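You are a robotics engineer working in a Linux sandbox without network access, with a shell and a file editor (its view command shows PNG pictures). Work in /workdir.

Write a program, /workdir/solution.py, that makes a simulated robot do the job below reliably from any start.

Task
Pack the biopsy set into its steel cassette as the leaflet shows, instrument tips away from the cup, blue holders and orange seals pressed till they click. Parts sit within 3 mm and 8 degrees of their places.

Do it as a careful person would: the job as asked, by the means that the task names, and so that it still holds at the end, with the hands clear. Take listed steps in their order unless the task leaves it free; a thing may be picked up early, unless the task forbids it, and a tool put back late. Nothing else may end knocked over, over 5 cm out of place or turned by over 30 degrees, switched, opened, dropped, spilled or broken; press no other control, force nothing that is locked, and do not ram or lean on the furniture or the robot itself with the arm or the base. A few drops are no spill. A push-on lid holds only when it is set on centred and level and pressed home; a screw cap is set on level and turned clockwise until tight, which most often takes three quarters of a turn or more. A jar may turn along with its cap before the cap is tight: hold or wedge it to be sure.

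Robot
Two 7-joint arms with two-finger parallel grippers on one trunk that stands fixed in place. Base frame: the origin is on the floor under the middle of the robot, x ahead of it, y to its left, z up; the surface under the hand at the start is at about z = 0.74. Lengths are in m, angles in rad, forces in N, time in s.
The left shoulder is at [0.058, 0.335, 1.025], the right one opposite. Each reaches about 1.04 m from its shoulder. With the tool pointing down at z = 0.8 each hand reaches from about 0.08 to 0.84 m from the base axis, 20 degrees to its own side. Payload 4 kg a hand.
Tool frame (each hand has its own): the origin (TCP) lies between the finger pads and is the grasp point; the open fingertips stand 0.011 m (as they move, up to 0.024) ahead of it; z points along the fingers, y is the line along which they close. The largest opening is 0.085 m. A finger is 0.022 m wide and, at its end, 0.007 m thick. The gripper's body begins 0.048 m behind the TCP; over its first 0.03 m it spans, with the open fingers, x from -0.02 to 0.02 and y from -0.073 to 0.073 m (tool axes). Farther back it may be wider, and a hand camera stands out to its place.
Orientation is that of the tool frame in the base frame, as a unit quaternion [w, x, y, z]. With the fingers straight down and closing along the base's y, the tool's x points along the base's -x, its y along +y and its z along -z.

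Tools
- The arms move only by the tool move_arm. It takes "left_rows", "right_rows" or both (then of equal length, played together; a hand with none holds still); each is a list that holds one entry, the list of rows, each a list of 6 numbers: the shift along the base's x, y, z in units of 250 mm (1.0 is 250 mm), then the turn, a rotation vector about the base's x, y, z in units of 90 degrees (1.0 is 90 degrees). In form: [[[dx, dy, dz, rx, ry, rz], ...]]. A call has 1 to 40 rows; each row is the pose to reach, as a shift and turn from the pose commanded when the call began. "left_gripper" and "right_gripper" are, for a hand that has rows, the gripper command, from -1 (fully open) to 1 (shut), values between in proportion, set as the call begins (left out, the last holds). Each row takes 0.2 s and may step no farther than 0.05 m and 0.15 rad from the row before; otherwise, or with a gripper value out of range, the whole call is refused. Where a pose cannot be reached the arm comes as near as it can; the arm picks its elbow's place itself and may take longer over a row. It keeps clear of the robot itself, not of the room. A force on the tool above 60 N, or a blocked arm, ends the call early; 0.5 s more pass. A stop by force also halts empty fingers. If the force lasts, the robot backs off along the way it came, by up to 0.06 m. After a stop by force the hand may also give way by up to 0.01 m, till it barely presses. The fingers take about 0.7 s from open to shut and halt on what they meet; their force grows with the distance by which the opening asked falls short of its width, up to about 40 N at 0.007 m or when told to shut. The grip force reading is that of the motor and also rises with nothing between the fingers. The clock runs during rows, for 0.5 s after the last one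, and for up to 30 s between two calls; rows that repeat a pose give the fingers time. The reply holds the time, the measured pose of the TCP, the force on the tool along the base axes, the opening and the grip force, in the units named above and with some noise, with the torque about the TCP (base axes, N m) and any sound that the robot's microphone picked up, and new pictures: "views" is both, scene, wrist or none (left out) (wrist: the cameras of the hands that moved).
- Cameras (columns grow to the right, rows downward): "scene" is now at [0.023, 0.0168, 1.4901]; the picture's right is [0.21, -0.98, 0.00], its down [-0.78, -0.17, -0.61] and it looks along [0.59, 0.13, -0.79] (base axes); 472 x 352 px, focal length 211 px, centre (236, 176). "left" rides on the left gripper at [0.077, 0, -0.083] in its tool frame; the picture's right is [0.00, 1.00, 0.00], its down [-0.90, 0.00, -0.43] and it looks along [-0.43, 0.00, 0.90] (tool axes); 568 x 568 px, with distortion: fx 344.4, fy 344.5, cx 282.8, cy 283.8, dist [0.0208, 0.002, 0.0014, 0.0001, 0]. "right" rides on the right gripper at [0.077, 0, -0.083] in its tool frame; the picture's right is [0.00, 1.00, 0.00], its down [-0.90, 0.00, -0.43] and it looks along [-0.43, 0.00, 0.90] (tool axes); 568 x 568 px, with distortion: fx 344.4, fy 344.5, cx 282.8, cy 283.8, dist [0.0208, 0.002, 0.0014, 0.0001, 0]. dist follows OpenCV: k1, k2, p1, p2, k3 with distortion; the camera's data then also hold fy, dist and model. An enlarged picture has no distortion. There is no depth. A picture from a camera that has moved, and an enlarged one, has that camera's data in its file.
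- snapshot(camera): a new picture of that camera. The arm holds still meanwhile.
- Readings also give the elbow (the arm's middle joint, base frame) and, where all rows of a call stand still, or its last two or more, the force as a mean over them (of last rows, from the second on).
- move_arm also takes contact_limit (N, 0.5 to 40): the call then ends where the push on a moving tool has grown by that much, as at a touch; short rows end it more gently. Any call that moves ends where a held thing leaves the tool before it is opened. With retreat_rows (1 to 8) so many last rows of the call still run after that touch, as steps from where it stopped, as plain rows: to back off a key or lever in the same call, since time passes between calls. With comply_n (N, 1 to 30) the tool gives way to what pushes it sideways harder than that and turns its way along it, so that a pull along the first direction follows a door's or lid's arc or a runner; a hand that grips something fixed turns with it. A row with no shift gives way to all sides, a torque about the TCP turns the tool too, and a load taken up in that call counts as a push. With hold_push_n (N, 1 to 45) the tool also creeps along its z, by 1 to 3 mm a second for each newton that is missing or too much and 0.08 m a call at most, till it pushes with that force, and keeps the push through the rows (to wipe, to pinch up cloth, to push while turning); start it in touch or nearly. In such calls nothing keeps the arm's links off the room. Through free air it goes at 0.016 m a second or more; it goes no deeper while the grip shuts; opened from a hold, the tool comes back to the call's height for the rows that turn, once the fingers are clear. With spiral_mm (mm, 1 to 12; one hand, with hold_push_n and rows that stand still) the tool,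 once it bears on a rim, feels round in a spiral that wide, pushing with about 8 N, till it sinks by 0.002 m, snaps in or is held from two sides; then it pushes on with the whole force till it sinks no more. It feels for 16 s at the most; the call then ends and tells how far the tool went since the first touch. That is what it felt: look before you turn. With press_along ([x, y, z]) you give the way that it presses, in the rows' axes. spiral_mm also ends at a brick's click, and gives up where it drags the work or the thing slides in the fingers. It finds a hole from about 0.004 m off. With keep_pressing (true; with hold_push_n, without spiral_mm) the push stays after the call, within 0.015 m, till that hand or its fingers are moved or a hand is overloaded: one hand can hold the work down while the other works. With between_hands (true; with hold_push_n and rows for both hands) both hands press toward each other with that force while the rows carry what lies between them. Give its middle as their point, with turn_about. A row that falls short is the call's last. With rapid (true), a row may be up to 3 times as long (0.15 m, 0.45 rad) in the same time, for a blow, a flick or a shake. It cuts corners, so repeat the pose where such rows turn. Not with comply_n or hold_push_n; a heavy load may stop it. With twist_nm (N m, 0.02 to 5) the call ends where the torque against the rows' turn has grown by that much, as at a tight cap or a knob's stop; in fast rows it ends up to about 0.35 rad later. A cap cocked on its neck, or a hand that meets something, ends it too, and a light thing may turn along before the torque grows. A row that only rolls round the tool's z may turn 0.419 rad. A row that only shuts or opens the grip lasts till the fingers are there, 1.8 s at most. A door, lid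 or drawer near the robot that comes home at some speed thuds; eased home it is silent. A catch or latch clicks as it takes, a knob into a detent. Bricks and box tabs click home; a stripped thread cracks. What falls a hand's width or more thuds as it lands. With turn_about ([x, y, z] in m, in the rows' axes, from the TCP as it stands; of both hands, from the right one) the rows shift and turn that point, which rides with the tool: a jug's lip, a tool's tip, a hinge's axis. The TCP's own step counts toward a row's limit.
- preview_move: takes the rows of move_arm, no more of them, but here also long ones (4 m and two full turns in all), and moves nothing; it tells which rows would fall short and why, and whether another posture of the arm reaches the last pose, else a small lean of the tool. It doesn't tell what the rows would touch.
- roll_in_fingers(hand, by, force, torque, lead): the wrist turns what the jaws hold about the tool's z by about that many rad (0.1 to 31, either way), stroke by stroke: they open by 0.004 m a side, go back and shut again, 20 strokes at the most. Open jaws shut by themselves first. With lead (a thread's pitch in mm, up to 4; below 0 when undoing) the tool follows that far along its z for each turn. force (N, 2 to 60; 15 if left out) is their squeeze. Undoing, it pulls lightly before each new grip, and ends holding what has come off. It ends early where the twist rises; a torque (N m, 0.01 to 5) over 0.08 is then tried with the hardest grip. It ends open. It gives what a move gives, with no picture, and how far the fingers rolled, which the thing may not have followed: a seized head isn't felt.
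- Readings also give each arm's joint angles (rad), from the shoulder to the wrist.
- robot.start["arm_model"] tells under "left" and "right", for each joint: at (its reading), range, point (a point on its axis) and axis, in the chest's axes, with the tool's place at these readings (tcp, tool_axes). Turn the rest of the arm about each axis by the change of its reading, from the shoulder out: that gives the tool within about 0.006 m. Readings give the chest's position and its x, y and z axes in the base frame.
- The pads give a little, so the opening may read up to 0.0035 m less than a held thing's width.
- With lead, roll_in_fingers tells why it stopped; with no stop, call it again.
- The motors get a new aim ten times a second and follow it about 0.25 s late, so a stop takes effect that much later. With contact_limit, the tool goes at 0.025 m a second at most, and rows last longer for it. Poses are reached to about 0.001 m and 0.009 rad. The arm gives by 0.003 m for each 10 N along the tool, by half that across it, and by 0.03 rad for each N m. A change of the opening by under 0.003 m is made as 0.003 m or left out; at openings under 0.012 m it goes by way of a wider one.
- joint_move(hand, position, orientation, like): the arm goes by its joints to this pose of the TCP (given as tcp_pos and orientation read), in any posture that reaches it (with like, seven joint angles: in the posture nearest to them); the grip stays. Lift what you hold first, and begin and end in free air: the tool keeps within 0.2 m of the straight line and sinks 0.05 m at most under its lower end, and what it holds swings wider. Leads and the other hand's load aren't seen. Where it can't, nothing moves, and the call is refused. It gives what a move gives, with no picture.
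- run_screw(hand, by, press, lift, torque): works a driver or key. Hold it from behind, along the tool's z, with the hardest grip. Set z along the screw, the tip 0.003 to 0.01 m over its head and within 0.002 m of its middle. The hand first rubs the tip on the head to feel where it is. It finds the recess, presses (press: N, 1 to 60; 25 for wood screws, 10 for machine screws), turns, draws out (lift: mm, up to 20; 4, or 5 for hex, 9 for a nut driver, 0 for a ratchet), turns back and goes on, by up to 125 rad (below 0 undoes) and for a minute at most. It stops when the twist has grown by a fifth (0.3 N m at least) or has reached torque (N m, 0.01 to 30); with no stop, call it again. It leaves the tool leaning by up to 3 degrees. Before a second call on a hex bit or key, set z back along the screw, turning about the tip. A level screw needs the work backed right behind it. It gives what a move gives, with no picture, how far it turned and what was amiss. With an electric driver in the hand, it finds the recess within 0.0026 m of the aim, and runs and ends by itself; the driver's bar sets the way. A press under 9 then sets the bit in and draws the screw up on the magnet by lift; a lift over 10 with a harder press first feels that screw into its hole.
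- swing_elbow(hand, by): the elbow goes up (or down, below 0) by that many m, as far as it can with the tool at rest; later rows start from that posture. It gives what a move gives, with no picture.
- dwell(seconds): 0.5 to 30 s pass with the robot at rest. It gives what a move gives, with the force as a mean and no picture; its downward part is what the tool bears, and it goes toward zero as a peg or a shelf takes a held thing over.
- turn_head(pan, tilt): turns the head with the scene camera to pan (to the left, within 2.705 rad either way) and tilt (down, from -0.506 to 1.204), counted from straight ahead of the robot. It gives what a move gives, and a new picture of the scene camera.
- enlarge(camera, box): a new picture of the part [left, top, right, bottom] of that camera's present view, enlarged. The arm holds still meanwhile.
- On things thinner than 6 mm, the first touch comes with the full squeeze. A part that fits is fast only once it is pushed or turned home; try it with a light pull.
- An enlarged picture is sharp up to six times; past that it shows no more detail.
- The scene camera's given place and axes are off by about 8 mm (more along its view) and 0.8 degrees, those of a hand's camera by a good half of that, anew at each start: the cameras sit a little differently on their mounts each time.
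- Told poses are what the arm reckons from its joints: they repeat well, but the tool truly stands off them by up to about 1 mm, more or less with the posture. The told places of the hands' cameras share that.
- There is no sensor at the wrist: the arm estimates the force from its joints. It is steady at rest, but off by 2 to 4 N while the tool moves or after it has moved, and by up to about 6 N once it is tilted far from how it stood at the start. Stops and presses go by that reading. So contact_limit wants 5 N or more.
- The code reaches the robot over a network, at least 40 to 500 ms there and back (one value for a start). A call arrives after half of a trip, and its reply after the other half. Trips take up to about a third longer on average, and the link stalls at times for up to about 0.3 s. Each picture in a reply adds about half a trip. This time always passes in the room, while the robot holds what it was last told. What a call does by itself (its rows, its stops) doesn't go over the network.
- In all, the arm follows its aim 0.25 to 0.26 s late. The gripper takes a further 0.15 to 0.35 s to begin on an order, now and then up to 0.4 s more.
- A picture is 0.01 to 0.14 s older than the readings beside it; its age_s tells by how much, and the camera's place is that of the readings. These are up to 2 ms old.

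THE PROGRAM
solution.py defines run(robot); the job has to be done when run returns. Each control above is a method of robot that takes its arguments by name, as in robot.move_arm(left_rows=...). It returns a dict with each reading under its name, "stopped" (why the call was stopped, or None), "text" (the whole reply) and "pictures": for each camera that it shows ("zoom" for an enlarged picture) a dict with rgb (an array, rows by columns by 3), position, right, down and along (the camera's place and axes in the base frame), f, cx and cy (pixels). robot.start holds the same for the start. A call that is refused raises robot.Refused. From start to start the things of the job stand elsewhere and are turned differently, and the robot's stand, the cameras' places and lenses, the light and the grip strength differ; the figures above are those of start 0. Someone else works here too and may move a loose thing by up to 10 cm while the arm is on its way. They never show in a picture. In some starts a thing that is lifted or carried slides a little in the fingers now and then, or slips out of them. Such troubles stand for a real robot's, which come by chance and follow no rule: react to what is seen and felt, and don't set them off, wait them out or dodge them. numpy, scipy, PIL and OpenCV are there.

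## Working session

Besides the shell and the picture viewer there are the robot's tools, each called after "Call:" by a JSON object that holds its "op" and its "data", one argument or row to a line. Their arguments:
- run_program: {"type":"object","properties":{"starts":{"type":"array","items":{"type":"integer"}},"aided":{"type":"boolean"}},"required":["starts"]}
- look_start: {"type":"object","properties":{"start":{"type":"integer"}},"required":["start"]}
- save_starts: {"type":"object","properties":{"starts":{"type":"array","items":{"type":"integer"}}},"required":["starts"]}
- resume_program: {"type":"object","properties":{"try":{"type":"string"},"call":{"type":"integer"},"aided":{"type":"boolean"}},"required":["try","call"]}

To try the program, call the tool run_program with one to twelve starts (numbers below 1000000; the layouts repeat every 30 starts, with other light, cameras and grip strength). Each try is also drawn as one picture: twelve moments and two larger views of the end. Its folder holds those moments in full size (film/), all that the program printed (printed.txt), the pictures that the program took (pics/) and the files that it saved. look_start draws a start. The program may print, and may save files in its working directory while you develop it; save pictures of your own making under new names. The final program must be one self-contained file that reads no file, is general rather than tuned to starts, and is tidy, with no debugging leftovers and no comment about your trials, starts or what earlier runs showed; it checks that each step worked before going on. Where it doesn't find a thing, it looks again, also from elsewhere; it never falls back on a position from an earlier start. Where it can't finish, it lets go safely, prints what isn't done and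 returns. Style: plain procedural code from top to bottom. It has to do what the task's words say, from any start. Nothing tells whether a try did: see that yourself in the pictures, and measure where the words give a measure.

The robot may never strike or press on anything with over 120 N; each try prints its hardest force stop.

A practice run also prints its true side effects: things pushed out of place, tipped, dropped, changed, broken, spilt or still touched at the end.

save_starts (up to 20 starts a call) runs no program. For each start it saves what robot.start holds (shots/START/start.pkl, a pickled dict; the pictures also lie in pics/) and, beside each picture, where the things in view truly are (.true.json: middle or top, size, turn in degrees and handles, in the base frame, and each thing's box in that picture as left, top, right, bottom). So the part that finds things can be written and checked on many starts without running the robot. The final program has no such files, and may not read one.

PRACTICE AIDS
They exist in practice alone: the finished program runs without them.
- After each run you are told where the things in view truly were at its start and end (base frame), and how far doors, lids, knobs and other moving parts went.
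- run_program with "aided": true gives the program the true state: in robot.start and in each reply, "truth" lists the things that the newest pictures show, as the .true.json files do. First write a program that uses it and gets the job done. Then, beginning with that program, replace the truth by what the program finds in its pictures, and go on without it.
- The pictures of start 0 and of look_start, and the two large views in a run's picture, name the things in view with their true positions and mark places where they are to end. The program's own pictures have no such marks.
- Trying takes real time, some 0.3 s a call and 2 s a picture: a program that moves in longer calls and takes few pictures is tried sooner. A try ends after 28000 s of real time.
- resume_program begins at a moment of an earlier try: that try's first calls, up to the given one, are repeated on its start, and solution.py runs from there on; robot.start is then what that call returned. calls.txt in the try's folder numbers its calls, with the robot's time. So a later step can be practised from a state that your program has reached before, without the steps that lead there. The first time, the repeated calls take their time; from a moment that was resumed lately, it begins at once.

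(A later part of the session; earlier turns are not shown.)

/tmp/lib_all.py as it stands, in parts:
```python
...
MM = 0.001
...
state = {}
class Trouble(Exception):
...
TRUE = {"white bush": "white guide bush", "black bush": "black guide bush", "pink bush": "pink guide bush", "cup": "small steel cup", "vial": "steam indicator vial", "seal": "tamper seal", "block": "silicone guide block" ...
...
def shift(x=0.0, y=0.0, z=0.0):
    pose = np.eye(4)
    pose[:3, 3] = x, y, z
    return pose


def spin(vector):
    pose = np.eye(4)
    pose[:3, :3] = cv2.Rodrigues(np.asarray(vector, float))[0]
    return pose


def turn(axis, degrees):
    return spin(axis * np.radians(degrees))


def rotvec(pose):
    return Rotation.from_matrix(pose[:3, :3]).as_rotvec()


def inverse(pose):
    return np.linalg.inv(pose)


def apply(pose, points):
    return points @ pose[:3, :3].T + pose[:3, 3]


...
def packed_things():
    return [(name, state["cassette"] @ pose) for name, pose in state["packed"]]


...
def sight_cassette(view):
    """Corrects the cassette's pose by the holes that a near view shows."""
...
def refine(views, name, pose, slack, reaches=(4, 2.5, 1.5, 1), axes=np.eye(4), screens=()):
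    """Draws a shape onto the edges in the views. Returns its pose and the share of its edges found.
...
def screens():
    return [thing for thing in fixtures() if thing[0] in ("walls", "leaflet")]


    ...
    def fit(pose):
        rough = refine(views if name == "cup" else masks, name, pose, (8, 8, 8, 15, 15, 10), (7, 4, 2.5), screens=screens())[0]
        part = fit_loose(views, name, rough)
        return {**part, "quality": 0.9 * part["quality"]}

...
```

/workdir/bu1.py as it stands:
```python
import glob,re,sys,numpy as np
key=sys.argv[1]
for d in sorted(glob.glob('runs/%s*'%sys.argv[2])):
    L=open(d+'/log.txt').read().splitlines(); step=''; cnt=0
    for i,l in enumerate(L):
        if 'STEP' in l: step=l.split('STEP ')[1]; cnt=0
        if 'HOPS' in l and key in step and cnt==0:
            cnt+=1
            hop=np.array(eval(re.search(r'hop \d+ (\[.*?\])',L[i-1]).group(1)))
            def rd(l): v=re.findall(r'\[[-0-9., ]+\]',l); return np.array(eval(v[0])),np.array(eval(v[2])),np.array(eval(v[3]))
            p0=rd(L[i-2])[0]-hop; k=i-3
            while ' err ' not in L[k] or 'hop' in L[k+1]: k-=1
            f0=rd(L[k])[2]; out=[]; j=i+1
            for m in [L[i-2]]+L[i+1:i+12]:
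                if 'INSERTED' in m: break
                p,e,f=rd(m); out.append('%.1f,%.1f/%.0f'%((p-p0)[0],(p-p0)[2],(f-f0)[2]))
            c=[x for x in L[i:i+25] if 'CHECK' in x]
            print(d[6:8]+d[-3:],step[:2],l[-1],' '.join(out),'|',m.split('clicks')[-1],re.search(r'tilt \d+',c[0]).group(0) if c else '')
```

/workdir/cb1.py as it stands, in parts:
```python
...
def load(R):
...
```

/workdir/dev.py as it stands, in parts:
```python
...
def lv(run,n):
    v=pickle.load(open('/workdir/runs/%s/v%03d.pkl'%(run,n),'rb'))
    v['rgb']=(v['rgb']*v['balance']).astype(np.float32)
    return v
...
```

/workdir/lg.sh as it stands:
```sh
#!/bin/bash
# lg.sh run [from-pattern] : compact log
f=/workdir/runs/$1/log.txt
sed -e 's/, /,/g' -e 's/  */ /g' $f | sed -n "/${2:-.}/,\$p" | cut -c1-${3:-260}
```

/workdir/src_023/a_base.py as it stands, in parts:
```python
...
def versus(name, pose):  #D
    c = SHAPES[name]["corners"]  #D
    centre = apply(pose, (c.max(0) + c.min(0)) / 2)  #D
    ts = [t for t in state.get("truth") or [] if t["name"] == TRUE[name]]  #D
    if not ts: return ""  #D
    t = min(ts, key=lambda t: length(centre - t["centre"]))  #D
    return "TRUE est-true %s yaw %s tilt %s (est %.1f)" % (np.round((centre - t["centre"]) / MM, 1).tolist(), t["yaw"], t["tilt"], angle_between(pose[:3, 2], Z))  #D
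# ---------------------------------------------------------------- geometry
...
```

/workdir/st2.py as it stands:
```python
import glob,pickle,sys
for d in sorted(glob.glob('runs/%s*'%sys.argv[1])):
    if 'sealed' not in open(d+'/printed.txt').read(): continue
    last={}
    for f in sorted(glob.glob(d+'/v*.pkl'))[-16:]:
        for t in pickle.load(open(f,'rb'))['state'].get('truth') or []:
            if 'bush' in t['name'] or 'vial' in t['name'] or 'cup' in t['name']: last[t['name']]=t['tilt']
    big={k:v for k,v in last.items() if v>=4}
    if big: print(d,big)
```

```bash
cd /workdir && python3 st2.py "02[023]"; grep -h "CHECK.*bush" runs/02[23]_*/log.txt | sed 's/ \+/ /g' | cut -d' ' -f4- | sed 's/TRUE est-true//; s/yaw [-0-9.]*//' | head -80
```

```text
runs/020_start33 {'black guide bush': 4}
runs/020_start34 {'pink guide bush': 4}
runs/020_start35 {'pink guide bush': 5}
runs/020_start37 {'black guide bush': 5, 'pink guide bush': 4}
runs/020_start60 {'black guide bush': 4}
runs/020_start61 {'pink guide bush': 4}
runs/020_start62 {'pink guide bush': 4}
runs/022_start10 {'black guide bush': 6}
runs/022_start13 {'white guide bush': 5}
runs/022_start14 {'pink guide bush': 4}
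runs/022_start15 {'white guide bush': 5}
runs/022_start18 {'black guide bush': 4}
runs/023_start43 {'black guide bush': 7}
runs/023_start48 {'pink guide bush': 4}
CHECK white bush 0.89 [0.9, 0.1, 0.9] [-0.1, 1.1, -0.1]  [-0.4, -0.0, -0.3]  tilt 1 (est 1.1)
CHECK black bush 0.81 [1.0, 0.6, 2.8] [-1.5, 2.4, -0.1]  [-0.1, -0.7, -0.2]  tilt 3 (est 2.9)
pink bush 0.88 [-0.1, -0.1, 1.5] [0.2, 0.2, 0.1]  [-0.5, 0.0, -0.5]  tilt 0 (est 0.3)
CHECK white bush 0.87 [0.6, 0.0, 1.1] [0.5, 0.3, 0.2]  [0.2, 0.2, -0.7]  tilt 1 (est 0.6)
CHECK black bush 0.79 [0.1, -0.0, 0.9] [0.2, -0.0, -0.0]  [0.3, 0.2, -1.0]  tilt 1 (est 0.2)
CHECK pink bush 0.87 [0.9, 0.5, 0.1] [-1.1, 2.0, -0.1]  [-0.1, 0.5, -0.7]  tilt 3 (est 2.2)
CHECK white bush 0.88 [1.0, -0.3, 3.0] [0.2, 1.5, 0.1]  [-0.1, -0.8, -0.4]  tilt 2 (est 1.5)
CHECK black bush 0.81 [1.2, 0.4, 2.6] [-0.6, 3.7, -0.0]  [0.1, -1.0, 0.1]  tilt 4 (est 3.8)
CHECK pink bush 0.88 [0.6, 0.2, 0.7] [-0.4, 0.4, -0.0]  [0.3, -0.8, -0.6]  tilt 1 (est 0.6)
CHECK white bush 0.91 [0.0, -0.1, 2.3] [0.6, 0.1, 0.0]  [0.2, 0.6, -0.3]  tilt 1 (est 0.6)
CHECK black bush 0.83 [-0.0, 0.5, 0.3] [0.7, -0.5, 0.1]  [0.4, 0.4, -0.3]  tilt 1 (est 0.8)
CHECK pink bush 0.90 [0.4, 0.4, -0.5] [-0.2, -0.1, 0.1]  [1.0, 0.6, -1.2]  tilt 0 (est 0.2)
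CHECK white bush 0.88 [0.8, 0.1, 2.4] [0.2, 0.7, -0.1]  [0.3, 0.6, -0.3]  tilt 1 (est 0.7)
CHECK black bush 0.79 [-1.8, -0.4, 1.6] [2.0, -3.6, 0.1]  [-0.5, 0.2, -0.8]  tilt 5 (est 4.1)
CHECK pink bush 0.86 [1.0, 0.3, 0.8] [-0.2, 1.4, 0.0]  [-0.2, 0.9, -0.7]  tilt 2 (est 1.4)
CHECK white bush 0.88 [0.6, 0.3, -0.4] [0.0, 0.1, -0.1]  [-0.2, -0.4, -0.9]  tilt 0 (est 0.1)
CHECK black bush 0.82 [1.0, 0.3, 3.4] [0.6, 1.6, -0.4]  [0.3, -1.2, 0.1]  tilt 2 (est 1.7)
CHECK pink bush 0.84 [2.1, -0.4, 1.3] [1.3, 5.4, 0.0]  [0.2, 0.3, 0.0]  tilt 6 (est 5.5)
CHECK white bush 0.89 [-0.6, -0.0, 0.8] [0.4, -1.1, -0.0]  [0.5, 0.8, -0.2]  tilt 1 (est 1.2)
CHECK black bush 0.81 [0.4, 0.4, -0.1] [0.3, 0.5, 0.4]  [0.7, 0.4, -0.1]  tilt 0 (est 0.6)
pink bush 0.86 [0.6, 0.4, -0.5] [-0.3, 0.5, -0.0]  [0.1, 0.6, -0.3]  tilt 1 (est 0.5)
CHECK white bush 0.89 [0.4, 0.3, 0.3] [0.0, 0.4, 0.0]  [-0.3, 0.2, 0.1]  tilt 1 (est 0.4)
CHECK black bush 0.76 [2.3, -0.0, 2.0] [0.4, 4.1, 0.1]  [0.2, -0.3, -0.0]  tilt 7 (est 4.1)
pink bush 0.87 [1.0, 0.2, 0.8] [-0.2, 2.1, -0.1]  [0.4, 0.1, -0.3]  tilt 3 (est 2.1)
CHECK white bush 0.89 [0.8, 0.1, 0.8] [-0.1, 2.3, 0.1]  [0.8, -0.7, -0.6]  tilt 3 (est 2.3)
CHECK black bush 0.65 [2.2, 0.7, 2.5] [-1.5, 4.2, 0.1]  [0.9, -1.2, 0.0]  tilt 8 (est 4.5)
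CHECK pink bush 0.87 [1.4, 0.7, 0.9] [-1.7, 3.4, 0.0]  [0.3, -1.3, -0.5]  tilt 4 (est 3.9)
CHECK white bush 0.90 [0.8, 0.1, 2.9] [0.1, 0.6, -0.1]  [0.9, 1.3, -0.7]  tilt 1 (est 0.6)
CHECK black bush 0.82 [0.8, 0.1, -0.5] [-0.1, 0.8, 0.0]  [1.3, 1.0, -1.2]  tilt 1 (est 0.8)
CHECK pink bush 0.88 [1.5, 0.6, 2.5] [-1.3, 3.0, -0.0]  [0.9, 0.5, -1.1]  tilt 4 (est 3.3)
CHECK white bush 0.90 [-1.3, 0.1, 1.4] [0.1, -2.5, 0.3]  [-0.1, 0.1, -0.4]  tilt 3 (est 2.5)
CHECK black bush 0.84 [0.1, 0.0, -0.2] [0.4, -0.4, 0.3]  [-0.1, 0.0, -0.2]  tilt 0 (est 0.5)
CHECK pink bush 0.89 [0.5, 0.2, 1.9] [0.4, 0.5, -0.1]  [0.5, 0.0, -0.4]  tilt 1 (est 0.6)
CHECK white bush 0.86 [-2.1, -0.1, 1.1] [0.9, -5.4, 0.0]  [-1.0, 0.8, 0.9]  tilt 7 (est 5.5)
CHECK black bush 0.81 [1.8, 0.8, 4.6] [-1.5, 3.2, 0.0]  [-0.4, 0.6, 0.3]  tilt 5 (est 3.5)
CHECK pink bush 0.45 [-1.6, -0.8, 0.8] [2.2, -2.3, -0.0]  [-1.9, 0.5, 0.3]  tilt 8 (est 3.2)
CHECK pink bush 0.88 [0.9, 0.1, 4.3] [0.1, -0.1, -0.1]  [-0.7, 0.3, 1.0]  tilt 0 (est 0.1)
pink bush 0.87 [2.2, 0.8, 4.4] [0.1, -0.9, -0.0]  [-1.1, 0.3, -0.0]  tilt 1 (est 0.9)
pink bush 0.87 [1.1, 0.3, 4.4] [-0.3, -0.3, -0.0]  [-0.5, 0.7, 0.9]  tilt 0 (est 0.5)
pink bush 0.87 [1.3, 0.1, 4.4] [-0.1, -0.0, 0.1]  [-1.0, 0.6, 0.9]  tilt 0 (est 0.1)
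pink bush 0.87 [1.3, 0.8, 4.3] [0.1, 0.0, 0.1]  [-1.6, 0.3, 1.0]  tilt 0 (est 0.1)
pink bush 0.87 [2.3, 0.2, 4.4] [-0.1, -0.1, -0.0]  [-1.3, 0.8, 1.2]  tilt 0 (est 0.1)
pink bush 0.87 [2.0, 0.8, 4.4] [-0.2, -0.2, 0.0]  [-0.7, 0.2, 1.0]  tilt 0 (est 0.2)
pink bush 0.88 [2.0, 0.6, 4.3] [-0.1, -0.1, 0.1]  [-0.8, 0.2, 0.9]  tilt 0 (est 0.2)
pink bush 0.87 [1.9, 0.5, 4.3] [-0.2, -0.2, 0.0]  [-0.6, 0.2, 1.0]  tilt 0 (est 0.2)
CHECK white bush 0.90 [-0.6, 0.1, -0.3] [0.6, -2.7, -0.0]  [0.3, -0.1, -0.5]  tilt 3 (est 2.8)
CHECK black bush 0.35 [0.6, 1.5, -1.8] [-0.8, 0.0, 0.1]  [-0.7, 0.1, -4.0]  tilt 8 (est 0.8)
CHECK black bush 0.30 [0.5, 1.2, -1.8] [-0.4, 0.3, 0.1]  [-0.9, -0.5, -4.3]  tilt 8 (est 0.5)
CHECK black bush 0.22 [-0.0, -0.1, -0.3] [-0.0, -0.7, 0.0]  [0.0, 9.8, -5.4]  tilt 4 (est 0.7)
black bush 0.22 [-0.1, -0.3, 0.1] [-0.2, -0.6, 0.0]  [0.9, 9.7, -6.9]  tilt 4 (est 0.6)
black bush 0.22 [1.0, 0.3, -1.7] [-0.0, -0.1, -0.0]  [-10.1, -10.0, 9.3]  tilt 93 (est 0.1)
CHECK white bush 0.91 [-1.2, -0.0, 0.5] [0.2, -2.9, 0.0]  [-0.3, -0.7, -1.0]  tilt 3 (est 2.9)
CHECK black bush 0.83 [2.2, 0.3, 4.5] [-0.8, 3.9, -0.1]  [0.3, -0.6, -1.1]  tilt 6 (est 4.0)
CHECK pink bush 0.87 [1.8, 0.5, 2.5] [-1.5, 4.0, 0.1]  [-0.3, -0.6, -1.1]  tilt 5 (est 4.2)
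CHECK white bush 0.88 [0.3, 0.3, 1.5] [0.3, -0.4, 0.1]  [0.7, -0.1, -1.0]  tilt 0 (est 0.5)
CHECK black bush 0.81 [1.4, 0.6, 4.7] [0.2, 3.3, -0.1]  [0.2, 0.4, 0.2]  tilt 4 (est 3.3)
CHECK pink bush 0.86 [1.3, 0.4, 2.8] [-0.8, 2.5, -0.1]  [0.5, -0.0, -0.5]  tilt 3 (est 2.6)
CHECK white bush 0.89 [1.0, -0.0, 4.0] [0.5, 0.9, -0.1]  [0.7, -0.4, -0.9]  tilt 1 (est 1.1)
CHECK black bush 0.83 [0.6, 0.1, 2.8] [0.9, 0.3, 0.1]  [0.9, 0.1, -1.1]  tilt 0 (est 1.0)
CHECK pink bush 0.87 [1.0, 0.4, -0.3] [-0.8, 2.2, -0.2]  [0.0, 0.0, -1.2]  tilt 3 (est 2.3)
CHECK white bush 0.89 [-1.5, -0.3, -0.3] [0.6, -4.4, 0.1]  [0.7, 0.3, -0.5]  tilt 5 (est 4.5)
CHECK black bush 0.31 [-0.8, -0.4, -1.4] [0.8, 0.3, 0.1]  [1.8, 0.1, -4.6]  tilt 11 (est 0.9)
CHECK black bush 0.80 [-0.9, 0.2, 1.0] [1.6, -2.0, 0.1]  [0.0, -0.1, -0.8]  tilt 3 (est 2.6)
CHECK pink bush 0.85 [1.7, 0.9, 3.8] [-0.7, 3.7, -0.2]  [1.0, 0.2, -0.3]  tilt 5 (est 3.8)
CHECK white bush 0.90 [0.7, 0.1, 3.0] [0.4, 0.5, 0.1]  [0.7, -0.2, -0.5]  tilt 1 (est 0.6)
CHECK black bush 0.82 [0.3, 0.2, 0.3] [0.5, -0.4, -0.2]  [0.9, -0.2, -0.3]  tilt 1 (est 0.7)
CHECK pink bush 0.88 [-0.8, 0.7, 0.3] [-1.6, -2.1, -0.0]  [-0.6, 0.1, -0.4]  tilt 3 (est 2.6)
CHECK white bush 0.89 [0.8, 0.4, 0.9] [-0.1, 1.3, -0.1]  [0.2, -0.1, -0.3]  tilt 2 (est 1.3)
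CHECK black bush 0.80 [0.1, 0.1, 1.4] [0.6, 0.1, -0.0]  [0.1, -0.3, 0.3]  tilt 0 (est 0.6)
CHECK pink bush 0.88 [0.5, 0.2, -0.4] [-0.2, 0.0, 0.2]  [0.6, -0.2, -0.4]  tilt 0 (est 0.2)
CHECK white bush 0.89 [0.6, 0.2, 2.7] [0.4, 0.2, -0.1]  [-0.7, 1.5, -0.2]  tilt 1 (est 0.4)
CHECK black bush 0.79 [1.4, 0.2, 0.2] [0.6, 2.6, -0.0]  [-0.5, 1.1, 0.4]  tilt 4 (est 2.7)
CHECK pink bush 0.87 [0.7, -0.0, -0.4] [0.3, 0.5, 0.3]  [-0.6, 1.3, -0.1]  tilt 1 (est 0.6)
```

```bash
cd /workdir && python3 bu1.py bush "023" | cut -c1-170; cat > bu2.py <<'E'
import glob,pickle,sys,re
import numpy as np
for d in sorted(glob.glob('runs/%s*'%sys.argv[1])):
    seq={}
    for f in sorted(glob.glob(d+'/v*.pkl'))[60:]:
        for t in pickle.load(open(f,'rb'))['state'].get('truth') or []:
            if 'bush' in t['name'] and 0.768<t['centre'][2]<0.779 and t['tilt']<15:
                s=seq.setdefault(t['name'][:2],[]); x=(t['tilt'],round(t['centre'][2]*1000-770.5,1))
                if not s or s[-1]!=x: s.append(x)
    print(d[6:8]+d[-3:],' | '.join(k+' '+' '.join('%d/%.1f'%x for x in v[-5:]) for k,v in seq.items()))
E
python3 bu2.py "02[23]"
```

```text
23t11 wh 0 1.6,9.4/16 0.9,9.1/18 -0.7,5.6/20 -1.0,-4.5/13 |  0 tilt 7
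23t11 bl 0 1.8,8.0/12 1.2,4.3/12 1.5,3.4/16 1.5,2.9/19 1.8,1.9/23 1.5,-4.5/20 |  0 tilt 5
23t11 pi 0 1.2,9.0/14 0.7,8.6/17 -1.2,6.1/19 -1.6,-4.2/11 |  0 tilt 8
23t41 wh 0 0.4,9.6/16 -0.3,9.0/20 -1.7,0.7/13 -0.5,-0.7/19 |  0 tilt 3
23t41 bl 0 2.0,4.2/9 1.9,4.2/13 1.7,3.0/17 1.8,2.8/22 2.1,1.8/24 2.0,-0.6/26 |  0 tilt 8
23t42 wh 0 0.1,9.3/18 -1.4,-0.8/9 |  0 tilt 3
23t42 bl 0 1.6,7.9/14 1.2,4.8/15 1.4,3.5/17 1.4,3.0/23 1.6,1.2/25 2.1,-1.6/26 |  0 tilt 6
23t42 pi 0 1.6,5.5/8 1.6,5.1/14 1.5,4.3/17 1.8,2.1/20 1.6,1.1/23 1.7,-1.4/24 |  0 tilt 5
23t43 wh 0 0.2,9.4/18 0.3,4.8/12 0.4,4.7/19 0.2,2.9/22 0.1,0.9/23 0.1,-2.7/23 |  0 tilt 0
23t43 bl 0 0.1,9.2/15 -0.6,8.7/17 -1.2,4.5/16 -0.7,4.1/21 0.7,2.3/23 0.8,-1.1/23 |  0 tilt 4
23t43 pi 0 1.3,6.8/11 1.0,6.6/14 0.9,4.6/16 0.9,4.6/21 0.9,3.4/22 1.4,1.2/26 |  0 tilt 3
23t44 wh 0 0.6,6.9/13 0.4,5.0/15 0.5,4.6/20 0.8,0.2/18 0.8,-2.5/19 |  0 tilt 1
23t44 bl 0 -0.2,8.5/16 -0.1,3.5/12 -0.2,3.4/18 0.1,1.8/21 0.0,-1.1/22 |  0 tilt 0
23t44 pi 0 0.3,8.7/13 0.3,2.3/9 0.7,1.6/14 0.9,0.1/17 0.9,-2.2/19 |  0 tilt 3
23t45 wh 0 0.0,9.1/16 -0.5,8.4/20 -1.9,-1.7/12 |  0 tilt 5
23t45 bl 0 0.0,9.4/14 -0.5,9.1/19 -2.6,-0.6/12 |  0 tilt 11
23t45 pi 0 0.9,7.7/10 0.7,5.6/11 0.5,5.0/16 0.7,4.1/20 1.1,2.2/21 1.1,-0.6/24 |  0 tilt 5
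23t46 wh 0 0.5,6.5/13 0.1,6.0/16 0.1,5.1/19 0.4,4.6/24 0.2,2.0/24 0.6,-0.7/26 |  0 tilt 1
23t46 bl 0 0.1,6.1/11 0.2,4.8/15 0.1,4.6/18 0.2,2.5/20 -0.2,-0.3/22 |  0 tilt 1
23t46 pi 0 0.1,8.8/11 -0.3,8.5/15 -1.3,-0.5/10 |  0 tilt 3
23t47 wh 0 0.4,9.4/19 0.5,3.7/13 0.5,3.0/20 0.5,0.7/22 0.5,-0.9/25 |  0 tilt 2
23t47 bl 0 1.3,9.3/17 -0.9,0.8/10 -0.3,-0.1/15 |  0 tilt 0
23t47 pi 0 0.8,4.5/9 0.4,3.4/12 0.4,2.9/17 0.3,-0.9/17 |  0 tilt 0
23t48 wh 0 0.0,5.0/8 -0.2,4.8/11 -0.6,3.9/14 -0.7,3.6/18 -0.2,2.8/22 -0.1,1.8/24 0.3,0.8/26 |  0 tilt 1
23t48 bl 0 1.5,5.2/9 1.3,4.7/11 1.2,3.9/13 1.1,2.0/17 1.3,-0.9/18 |  0 tilt 4
23t48 pi 0 0.6,6.6/7 0.2,4.5/8 0.2,3.9/12 0.3,2.0/14 0.5,-1.1/14 |  0 tilt 1
22t10 wh 1/1.5 1/0.5 | bl 3/3.5 6/0.5 | pi 0/2.5 1/0.5
22t11 
22t12 wh 1/1.5 2/0.5 | bl 1/1.5 1/0.5 0/0.5 | pi 3/0.5 0/0.5
22t13 wh 2/3.5 5/0.5 | bl 4/2.5 0/0.5 | pi 1/1.5 3/0.5 2/0.5
22t14 wh 1/2.5 3/0.5 2/0.5 | bl 1/0.5 3/0.5 | pi 0/0.5 4/0.5
22t15 wh 1/2.5 5/0.5 | bl 5/2.5 2/0.5 | pi 2/1.5 3/0.5
22t16 wh 0/0.5 2/0.5 | bl 2/3.5 2/0.5 | pi 6/1.5 1/0.5
22t17 wh 1/1.5 1/0.5 | bl 0/0.5 2/0.5 1/0.5 | pi 1/0.5 2/0.5
22t18 wh 1/0.5 3/0.5 | bl 7/2.5 4/1.5 | pi 3/1.5 1/0.5 0/0.5
22t19 wh 3/1.5 2/0.5 | bl 8/2.5 1/0.5 | pi 4/1.5 1/0.5
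22t36 wh 1/3.5 2/0.5 1/0.5 | bl 1/0.5 | pi 4/3.5 1/0.5
22t63 wh 3/2.5 0/0.5 | bl 0/0.5 4/0.5 3/0.5 | pi 1/2.5 3/0.5
23t11 wh 7/1.5 4/1.5 4/6.5 | bl 5/5.5 1/0.5 1/5.5 | pi 0/4.5 1/4.5 0/4.5 1/4.5 0/4.5
23t40 
23t41 wh 3/0.5 3/6.5 2/7.5 | bl 8/2.5
23t42 wh 3/1.5 0/0.5 | bl 6/5.5 1/0.5 | pi 5/3.5 2/0.5
23t43 wh 0/2.5 3/0.5 | bl 4/4.5 7/0.5 | pi 3/3.5 2/0.5
23t44 wh 1/4.5 3/0.5 | bl 0/3.5 2/0.5 | pi 3/0.5 0/0.5
23t45 wh 5/0.5 4/0.5 3/7.5 4/6.5 3/0.5 | bl 11/3.5 3/7.5 2/6.5 3/0.5 | pi 1/6.5 2/0.5
23t46 wh 1/3.5 2/0.5 | bl 1/0.5 3/0.5 | pi 3/0.5 1/0.5
23t47 wh 2/1.5 0/0.5 | bl 0/1.5 1/0.5 | pi 0/0.5 3/0.5
23t48 wh 1/3.5 0/0.5 | bl 4/0.5 2/0.5 | pi 1/0.5 4/0.5
23t49 
23t63 
```

```bash
cd /workdir && cat > bu3.py <<'E'
from dev import *
import re
def note(*w): pass
import dev; dev.note=note
def V(l): return [np.array(eval(x)) for x in re.findall(r'\[[-0-9., ]+\]',l)]
def fit2(views,name,goal):
    covers = screens() + [thing for thing in packed_things() if thing[0] != name]
    starts=[goal@shift(z=r*MM)@shift(z=5*MM)@turn(a,t)@shift(z=-5*MM) for r in (0,4) for a,t in ((X,0),(X,8),(X,-8),(Y,8),(Y,-8))]
    fits=[refine(views,name,s,[3,3,3,8,8,8],screens=covers) for s in starts]
    return max(fits, key=lambda fit: fit[1] - 0.02 * (fit[0] - goal)[2, 3] / MM)
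rows=[]
for d in sorted(glob.glob('runs/02[23]*')):
    if 'sealed' not in open(d+'/printed.txt').read(): continue
    R=d[5:]; L=open(d+'/log.txt').read().splitlines()
    i=[k for k,l in enumerate(L) if 'STEP review' in l][0]
    ns=[int(l.split()[-2]) for l in L[i:] if ' photo ' in l][:2]
    views=[lv(R,n) for n in ns]; state.update(views[1]['state']); seen=[]
    for v in views: sight_cassette(v); seen.append(state['cassette'])
    views[0]['camera']=seen[1]@inverse(seen[0])@views[0]['camera']
    for name,goal in packed_things():
        if 'bush' not in name: continue
        ks=[k for k,l in enumerate(L[:i]) if 'CHECK '+name in l]
        k=ks[-1]; before=V(L[k])[1][:2]
        e=[j for j in range(k,i) if 'PRESSED' in L[j]][0]
        mv=[l for l in L[k:e] if ' err ' in l]
        t=[j for j,l in enumerate(mv) if 'contact' in l or 'touch' in l]
        if not t: print(R,name,'no touch'); continue
        p0,p1=V(mv[t[0]]),V(mv[-1])
        pose,q=fit2(views,name,goal); after=np.degrees(rotvec(pose@inverse(goal)))[:2]
        tt=[x['tilt'] for x in views[1]['state']['truth'] if x['name']==TRUE[name]]
        drift=(p1[0]-p0[0])
        print(R[2:3],R[-2:],name[:2],'lean',np.round(np.degrees(np.arccos(abs(spin(np.radians(p0[1]))[2,2])))),'before',np.array([before[1],-before[0]]),'drift',drift,'F',np.round(p1[3]-V(mv[t[0]-1])[3]),'after',np.round([after[1],-after[0]],1),'q %.2f'%q,'true',tt)
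        rows.append([before[1],-before[0],*drift[:2],after[1],-after[0]])
r=np.array(rows); A=np.c_[r[:,:2].ravel(),r[:,2:4].ravel()]; b=r[:,4:].ravel(); c=np.linalg.lstsq(A,b,rcond=None)[0]; print(c,np.std(A@c-b),np.std(b))
E
python3 bu3.py
```

```text
022_start10 white bush no touch
022_start10 black bush no touch
022_start10 pink bush no touch
022_start12 white bush no touch
022_start12 black bush no touch
022_start12 pink bush no touch
022_start13 white bush no touch
022_start13 black bush no touch
022_start13 pink bush no touch
022_start14 white bush no touch
022_start14 black bush no touch
022_start14 pink bush no touch
022_start15 white bush no touch
022_start15 black bush no touch
022_start15 pink bush no touch
022_start16 white bush no touch
022_start16 black bush no touch
022_start16 pink bush no touch
022_start17 white bush no touch
022_start17 black bush no touch
022_start17 pink bush no touch
022_start18 white bush no touch
022_start18 black bush no touch
022_start18 pink bush no touch
022_start19 white bush no touch
022_start19 black bush no touch
022_start19 pink bush no touch
022_start36 white bush no touch
022_start36 black bush no touch
022_start36 pink bush no touch
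023_start42 white bush no touch
023_start42 black bush no touch
023_start42 pink bush no touch
023_start43 white bush no touch
023_start43 black bush no touch
023_start43 pink bush no touch
023_start44 white bush no touch
023_start44 black bush no touch
023_start44 pink bush no touch
023_start45 white bush no touch
023_start45 black bush no touch
023_start45 pink bush no touch
023_start46 white bush no touch
023_start46 black bush no touch
023_start46 pink bush no touch
023_start47 white bush no touch
023_start47 black bush no touch
023_start47 pink bush no touch
023_start48 white bush no touch
023_start48 black bush no touch
023_start48 pink bush no touchTraceback (most recent call last):
  File "/workdir/bu3.py", line 34, in <module>
    r=np.array(rows); A=np.c_[r[:,:2].ravel(),r[:,2:4].ravel()]; b=r[:,4:].ravel(); c=np.linalg.lstsq(A,b,rcond=None)[0]; print(c,np.std(A@c-b),np.std(b))
                              ~^^^^^^
IndexError: too many indices for array: array is 1-dimensional, but 2 were indexed
```

```bash
cd /workdir && ./lg.sh 023_start43 "CHECK black" 330 | head -16
```

```text
 817.1 73 CHECK black bush 0.81 [1.4,0.6,4.7] [0.2,3.3,-0.1] TRUE est-true [0.2,0.4,0.2] yaw -73.0 tilt 4 (est 3.3)
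 819.8 73 r [698.0,-134.2,835.4] [2.0,-11.2,15.4] err [-0.3,-0.4,-0.4] F [-0.2,1.0,-3.1] w 0.0 24.2 stops so far: 1
 821.0 73 r [698.6,-133.8,824.6] [2.0,-11.2,15.4] err [0.3,-0.0,-0.2] F [0.2,-0.5,-1.0] w 0.0 23.8 stops so far: 1
 822.6 73 r [698.8,-133.6,815.5] [2.0,-11.2,15.4] err [0.5,0.2,8.6] F [0.0,-1.0,-1.6] w 0.0 32.4 stops so far: 1 stopped in row 5 (right hand): the force on the tool changed by as much as was asked; the commanded pose now lies on the row's line,as far along as the tool got
 823.8 73 r [698.3,-133.7,815.5] [2.1,-11.4,15.4] err [0.3,0.2,4.0] F [0.5,0.1,1.7] w 0.0 32.1 stops so far: 1
 825.0 73 r [698.2,-133.7,815.4] [2.1,-11.5,15.4] err [1.2,0.5,7.9] F [0.2,-0.4,6.6] w 0.0 32.0 stops so far: 1
 826.2 73 r [698.1,-133.7,815.4] [2.0,-11.7,15.3] err [2.0,0.8,11.9] F [-0.3,-1.0,11.5] w 0.0 32.0 stops so far: 1
 827.5 73 r [698.1,-133.8,815.3] [2.2,-12.1,15.3] err [3.0,1.1,15.8] F [-0.9,-0.9,16.2] w 0.0 31.1 stops so far: 1
 828.7 73 r [698.4,-133.7,815.2] [2.2,-12.3,15.3] err [4.3,1.5,19.7] F [-1.2,-1.4,20.6] w 0.0 31.9 stops so far: 1
 829.9 73 r [699.3,-134.0,814.9] [2.2,-12.6,15.3] err [6.4,1.7,23.4] F [-0.3,-0.8,23.6] w 0.0 31.7 stops so far: 1
 829.9 73 on top 4.1 load 25
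 832.8 73 r [698.9,-134.6,811.4] [2.2,-13.5,15.2] err [12.1,2.6,42.2] F [-2.3,0.4,2.1] w 0.0 24.0 stops so far: 2 stopped in row 9 (right hand): the arm was blocked; the commanded pose is now the measured one
 832.8 73 PRESSED ON TOP black bush 0.6 True
 834.5 73 r [699.1,-133.7,849.9] [2.2,-13.6,15.3] err [0.2,0.9,-1.5] F [0.4,1.2,-1.2] w 0.0 24.3 stops so far: 2
 834.5 73 STEP pink bush
 838.2 73 r [407.8,-416.9,890.2] [-0.9,-7.9,-15.3] err [-0.0,-0.8,0.6] F [-0.3,1.0,-1.4] w 0.0849 0.1 stops so far: 2
```

```bash
cd /workdir && python3 - <<'E'
s=open('bu3.py').read()
s=s.replace("t=[j for j,l in enumerate(mv) if 'contact' in l or 'touch' in l]","t=[j for j,l in enumerate(mv) if 'as much as was asked' in l or V(l)[2][2]>2]")
s=s.replace("drift=(p1[0]-p0[0])","tip=lambda p: p[0]+apply(spin(np.radians(p[1])),np.array([0,0,-24.])); drift=tip(p1)-tip(p0)")
open('bu3.py','w').write(s)
E
python3 bu3.py | sed 's/  */ /g; s/\[ /[/g' | cut -c1-150
```

```text
2 10 wh lean 11.0 before [1.1 0.1] drift [-0. 0.29 -1.75] F [-3. -2. 44.] after [-0.6 0.5] q 0.87 true [1]
2 10 bl lean 10.0 before [2.4 1.5] drift [2.16 -0.15 -2.61] F [-1. -2. 2.] after [6.2 1.7] q 0.84 true [6]
2 10 pi lean 10.0 before [0.2 -0.2] drift [1.25 0.6 -1.89] F [3. -0. 24.] after [-0.3 0. ] q 0.81 true [1]
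2 12 wh lean 10.0 before [0.3 -0.5] drift [0.32 0.35 -1.93] F [-4. -2. 45.] after [-1.8 -0.4] q 0.82 true [2]
2 12 bl lean 10.0 before [-0. -0.2] drift [1.71 0.91 -1.2 ] F [3. 1. 48.] after [-1.4 2.5] q 0.72 true [1]
2 12 pi lean 10.0 before [2. 1.1] drift [0.22 0.31 -0.4 ] F [-2. -1. 27.] after [-0.4 0.6] q 0.73 true [0]
2 13 wh lean 10.0 before [1.5 -0.2] drift [-3.02 0.69 -3.49] F [-6. -2. 41.] after [-5.1 0.9] q 0.87 true [5]
2 13 bl lean 10.0 before [3.7 0.6] drift [0.9 -0.24 -1.98] F [3. 2. 24.] after [-0.1 0.6] q 0.82 true [0]
2 13 pi lean 10.0 before [0.4 0.4] drift [0.14 0.1 -1.62] F [-2. 1. 26.] after [-2.7 0.2] q 0.76 true [3]
2 14 wh lean 10.0 before [0.1 -0.6] drift [0.07 0.23 -3.21] F [0. -2. 46.] after [-2.3 -0.6] q 0.71 true [2]
2 14 bl lean 10.0 before [-0.5 -0.7] drift [0.58 0.44 -0.91] F [0. 1. 25.] after [-3.3 -0.3] q 0.67 true [3]
2 14 pi lean 10.0 before [-0.1 0.2] drift [0.13 -0.02 -0.11] F [-1. -1. 26.] after [-3.6 -0.6] q 0.75 true [4]
2 15 wh lean 11.0 before [0.7 -0.2] drift [-0.4 0.33 -3.35] F [-0. -0. 44.] after [-4.3 -1.5] q 0.66 true [5]
2 15 bl lean 10.0 before [-3.6 -2. ] drift [1.21 0.39 -1.9 ] F [1. -1. 26.] after [-0.9 -4.7] q 0.60 true [2]
2 15 pi lean 10.0 before [1.4 0.2] drift [-0.22 0.2 -1.21] F [-1. 0. 22.] after [-3.1 -0.9] q 0.70 true [3]
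2 16 wh lean 10.0 before [0.1 -0. ] drift [0.15 0.15 -0.22] F [-2. -2. 26.] after [-1.8 -0.5] q 0.71 true [2]
2 16 bl lean 11.0 before [1.6 -0.6] drift [0.51 0.2 -3.21] F [-1. -1. 44.] after [-1.3 -0.2] q 0.65 true [2]
2 16 pi lean 11.0 before [5.4 -1.3] drift [-0.93 -0.04 -1.71] F [-2. 1. 24.] after [0. 1.7] q 0.75 true [1]
2 17 wh lean 10.0 before [-1.1 -0.4] drift [3.04 0.49 -1.76] F [-0. -3. 44.] after [-0.3 -0.5] q 0.69 true [1]
2 17 bl lean 11.0 before [0.5 -0.3] drift [0.11 0.06 -0.43] F [-1. -1. 22.] after [-1.7 -1.6] q 0.62 true [2]
2 17 pi lean 10.0 before [0.5 0.3] drift [0.13 0.1 -0.24] F [-1. -1. 26.] after [-3.3 -0.3] q 0.63 true [2]
2 18 wh lean 18.0 before [0.4 -0. ] drift [-0.08 -0.17 -0.62] F [-2. -4. 24.] after [-2.9 -0.5] q 0.71 true [3]
2 18 bl lean 18.0 before [4.1 -0.4] drift [-0.55 -0.31 -1.5 ] F [-0. -1. 25.] after [4.5 -0.8] q 0.61 true [4]
2 18 pi lean 18.0 before [2.1 0.2] drift [0.53 -0.31 -1.08] F [0. -2. 24.] after [-0.5 0.3] q 0.73 true [1]
2 19 wh lean 9.0 before [2.3 0.1] drift [0.51 0.36 -0.33] F [-2. 0. 26.] after [-1.5 0.1] q 0.87 true [2]
2 19 bl lean 10.0 before [4.2 1.5] drift [-1.1 -0.31 -2.52] F [-0. 0. 23.] after [0.7 0.4] q 0.80 true [1]
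2 19 pi lean 11.0 before [3.4 1.7] drift [0.22 0.16 -1.12] F [-1. -1. 45.] after [-1.1 0.3] q 0.83 true [1]
2 36 wh lean 11.0 before [0.6 -0.1] drift [0.15 -0.28 -3.41] F [-3. -2. 43.] after [-1.3 0.4] q 0.88 true [1]
2 36 bl lean 10.0 before [0.8 0.1] drift [0.55 0.16 -0.22] F [-0. -0. 24.] after [-0.8 0.5] q 0.83 true [1]
2 36 pi lean 11.0 before [3. 1.3] drift [0.87 0.2 -2.94] F [-0. -1. 42.] after [-0.6 1.9] q 0.86 true [1]
3 42 wh lean 9.0 before [-2.9 -0.2] drift [1.5 0.12 -1.12] F [2. -0. 25.] after [-0.2 0.7] q 0.87 true [0]
3 42 bl lean 11.0 before [3.9 0.8] drift [-1.1 -0.45 -4.83] F [-3. -1. 41.] after [-0.6 -0.2] q 0.82 true [1]
3 42 pi lean 11.0 before [4. 1.5] drift [-0.51 -0.19 -3.21] F [-4. -1. 45.] after [-2.4 0.5] q 0.79 true [2]
3 43 wh lean 10.0 before [-0.4 -0.3] drift [-0.01 0.22 -1.1 ] F [0. 0. 23.] after [-3.2 -0.3] q 0.85 true [3]
3 43 bl lean 11.0 before [3.3 -0.2] drift [1.02 -0.8 -3.89] F [-2. 1. 3.] after [6.5 2. ] q 0.80 true [7]
3 43 pi lean 10.0 before [2.5 0.8] drift [0.23 -0.94 -2.41] F [-1. -2. 3.] after [1.2 0.9] q 0.77 true [2]
3 44 wh lean 11.0 before [0.9 -0.5] drift [-0.6 0.19 -4.45] F [-2. -2. 39.] after [-3. -1.2] q 0.68 true [3]
3 44 bl lean 11.0 before [0.3 -0.9] drift [0.37 0.12 -3.54] F [0. 0. 22.] after [-0.4 -2.8] q 0.62 true [2]
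3 44 pi lean 11.0 before [2.2 0.8] drift [0.23 0.04 -0.04] F [-2. -1. 24.] after [-0.7 -0. ] q 0.68 true [0]
3 45 wh lean 9.0 before [-4.4 -0.6] drift [0.57 0.18 -0.23] F [-1. -0. 22.] after [-3.3 2.1] q 0.85 true [4]
3 45 bl lean 11.0 before [-2. -1.6] drift [0.92 0.35 -0.89] F [0. 1. 22.] after [-2.3 0.9] q 0.79 true [2]
3 45 pi lean 10.0 before [3.7 0.7] drift [0.09 0.17 -2.94] F [-3. -3. 45.] after [0.3 0.1] q 0.83 true [1]
3 46 wh lean 10.0 before [0.5 -0.4] drift [-0.3 0.16 -3.76] F [-2. -3. 42.] after [-2. -0.8] q 0.77 true [2]
3 46 bl lean 11.0 before [-0.4 -0.5] drift [0.25 0.09 -0.88] F [-2. -0. 26.] after [-2.1 1.6] q 0.72 true [3]
3 46 pi lean 9.0 before [-2.1 1.6] drift [1.92 -1.03 -0.58] F [3. -2. 24.] after [-0.3 2. ] q 0.84 true [1]
3 47 wh lean 10.0 before [1.3 0.1] drift [0.6 0.28 -1.66] F [-1. -2. 44.] after [-0.2 0.6] q 0.68 true [0]
3 47 bl lean 9.0 before [0.1 -0.6] drift [0.94 0.04 -1.62] F [-1. -1. 25.] after [-0.4 -2. ] q 0.62 true [1]
3 47 pi lean 11.0 before [0. 0.2] drift [0.3 0.13 -0.22] F [-2. -1. 27.] after [-3.7 -0.7] q 0.69 true [3]
3 48 wh lean 19.0 before [0.2 -0.4] drift [0.95 -0.24 -2.55] F [-0. -2. 2.] after [-0.3 0.3] q 0.67 true [0]
3 48 bl lean 17.0 before [2.6 -0.6] drift [-0.08 0.31 -0.73] F [-1. -2. 22.] after [-1.1 -3.4] q 0.63 true [2]
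3 48 pi lean 17.0 before [0.5 -0.3] drift [0.08 0.05 -0.24] F [0. 0. 25.] after [-4.4 -1.5] q 0.64 true [4]
[0.23 0.36] 1.808386505354304 1.9218828906293255
```

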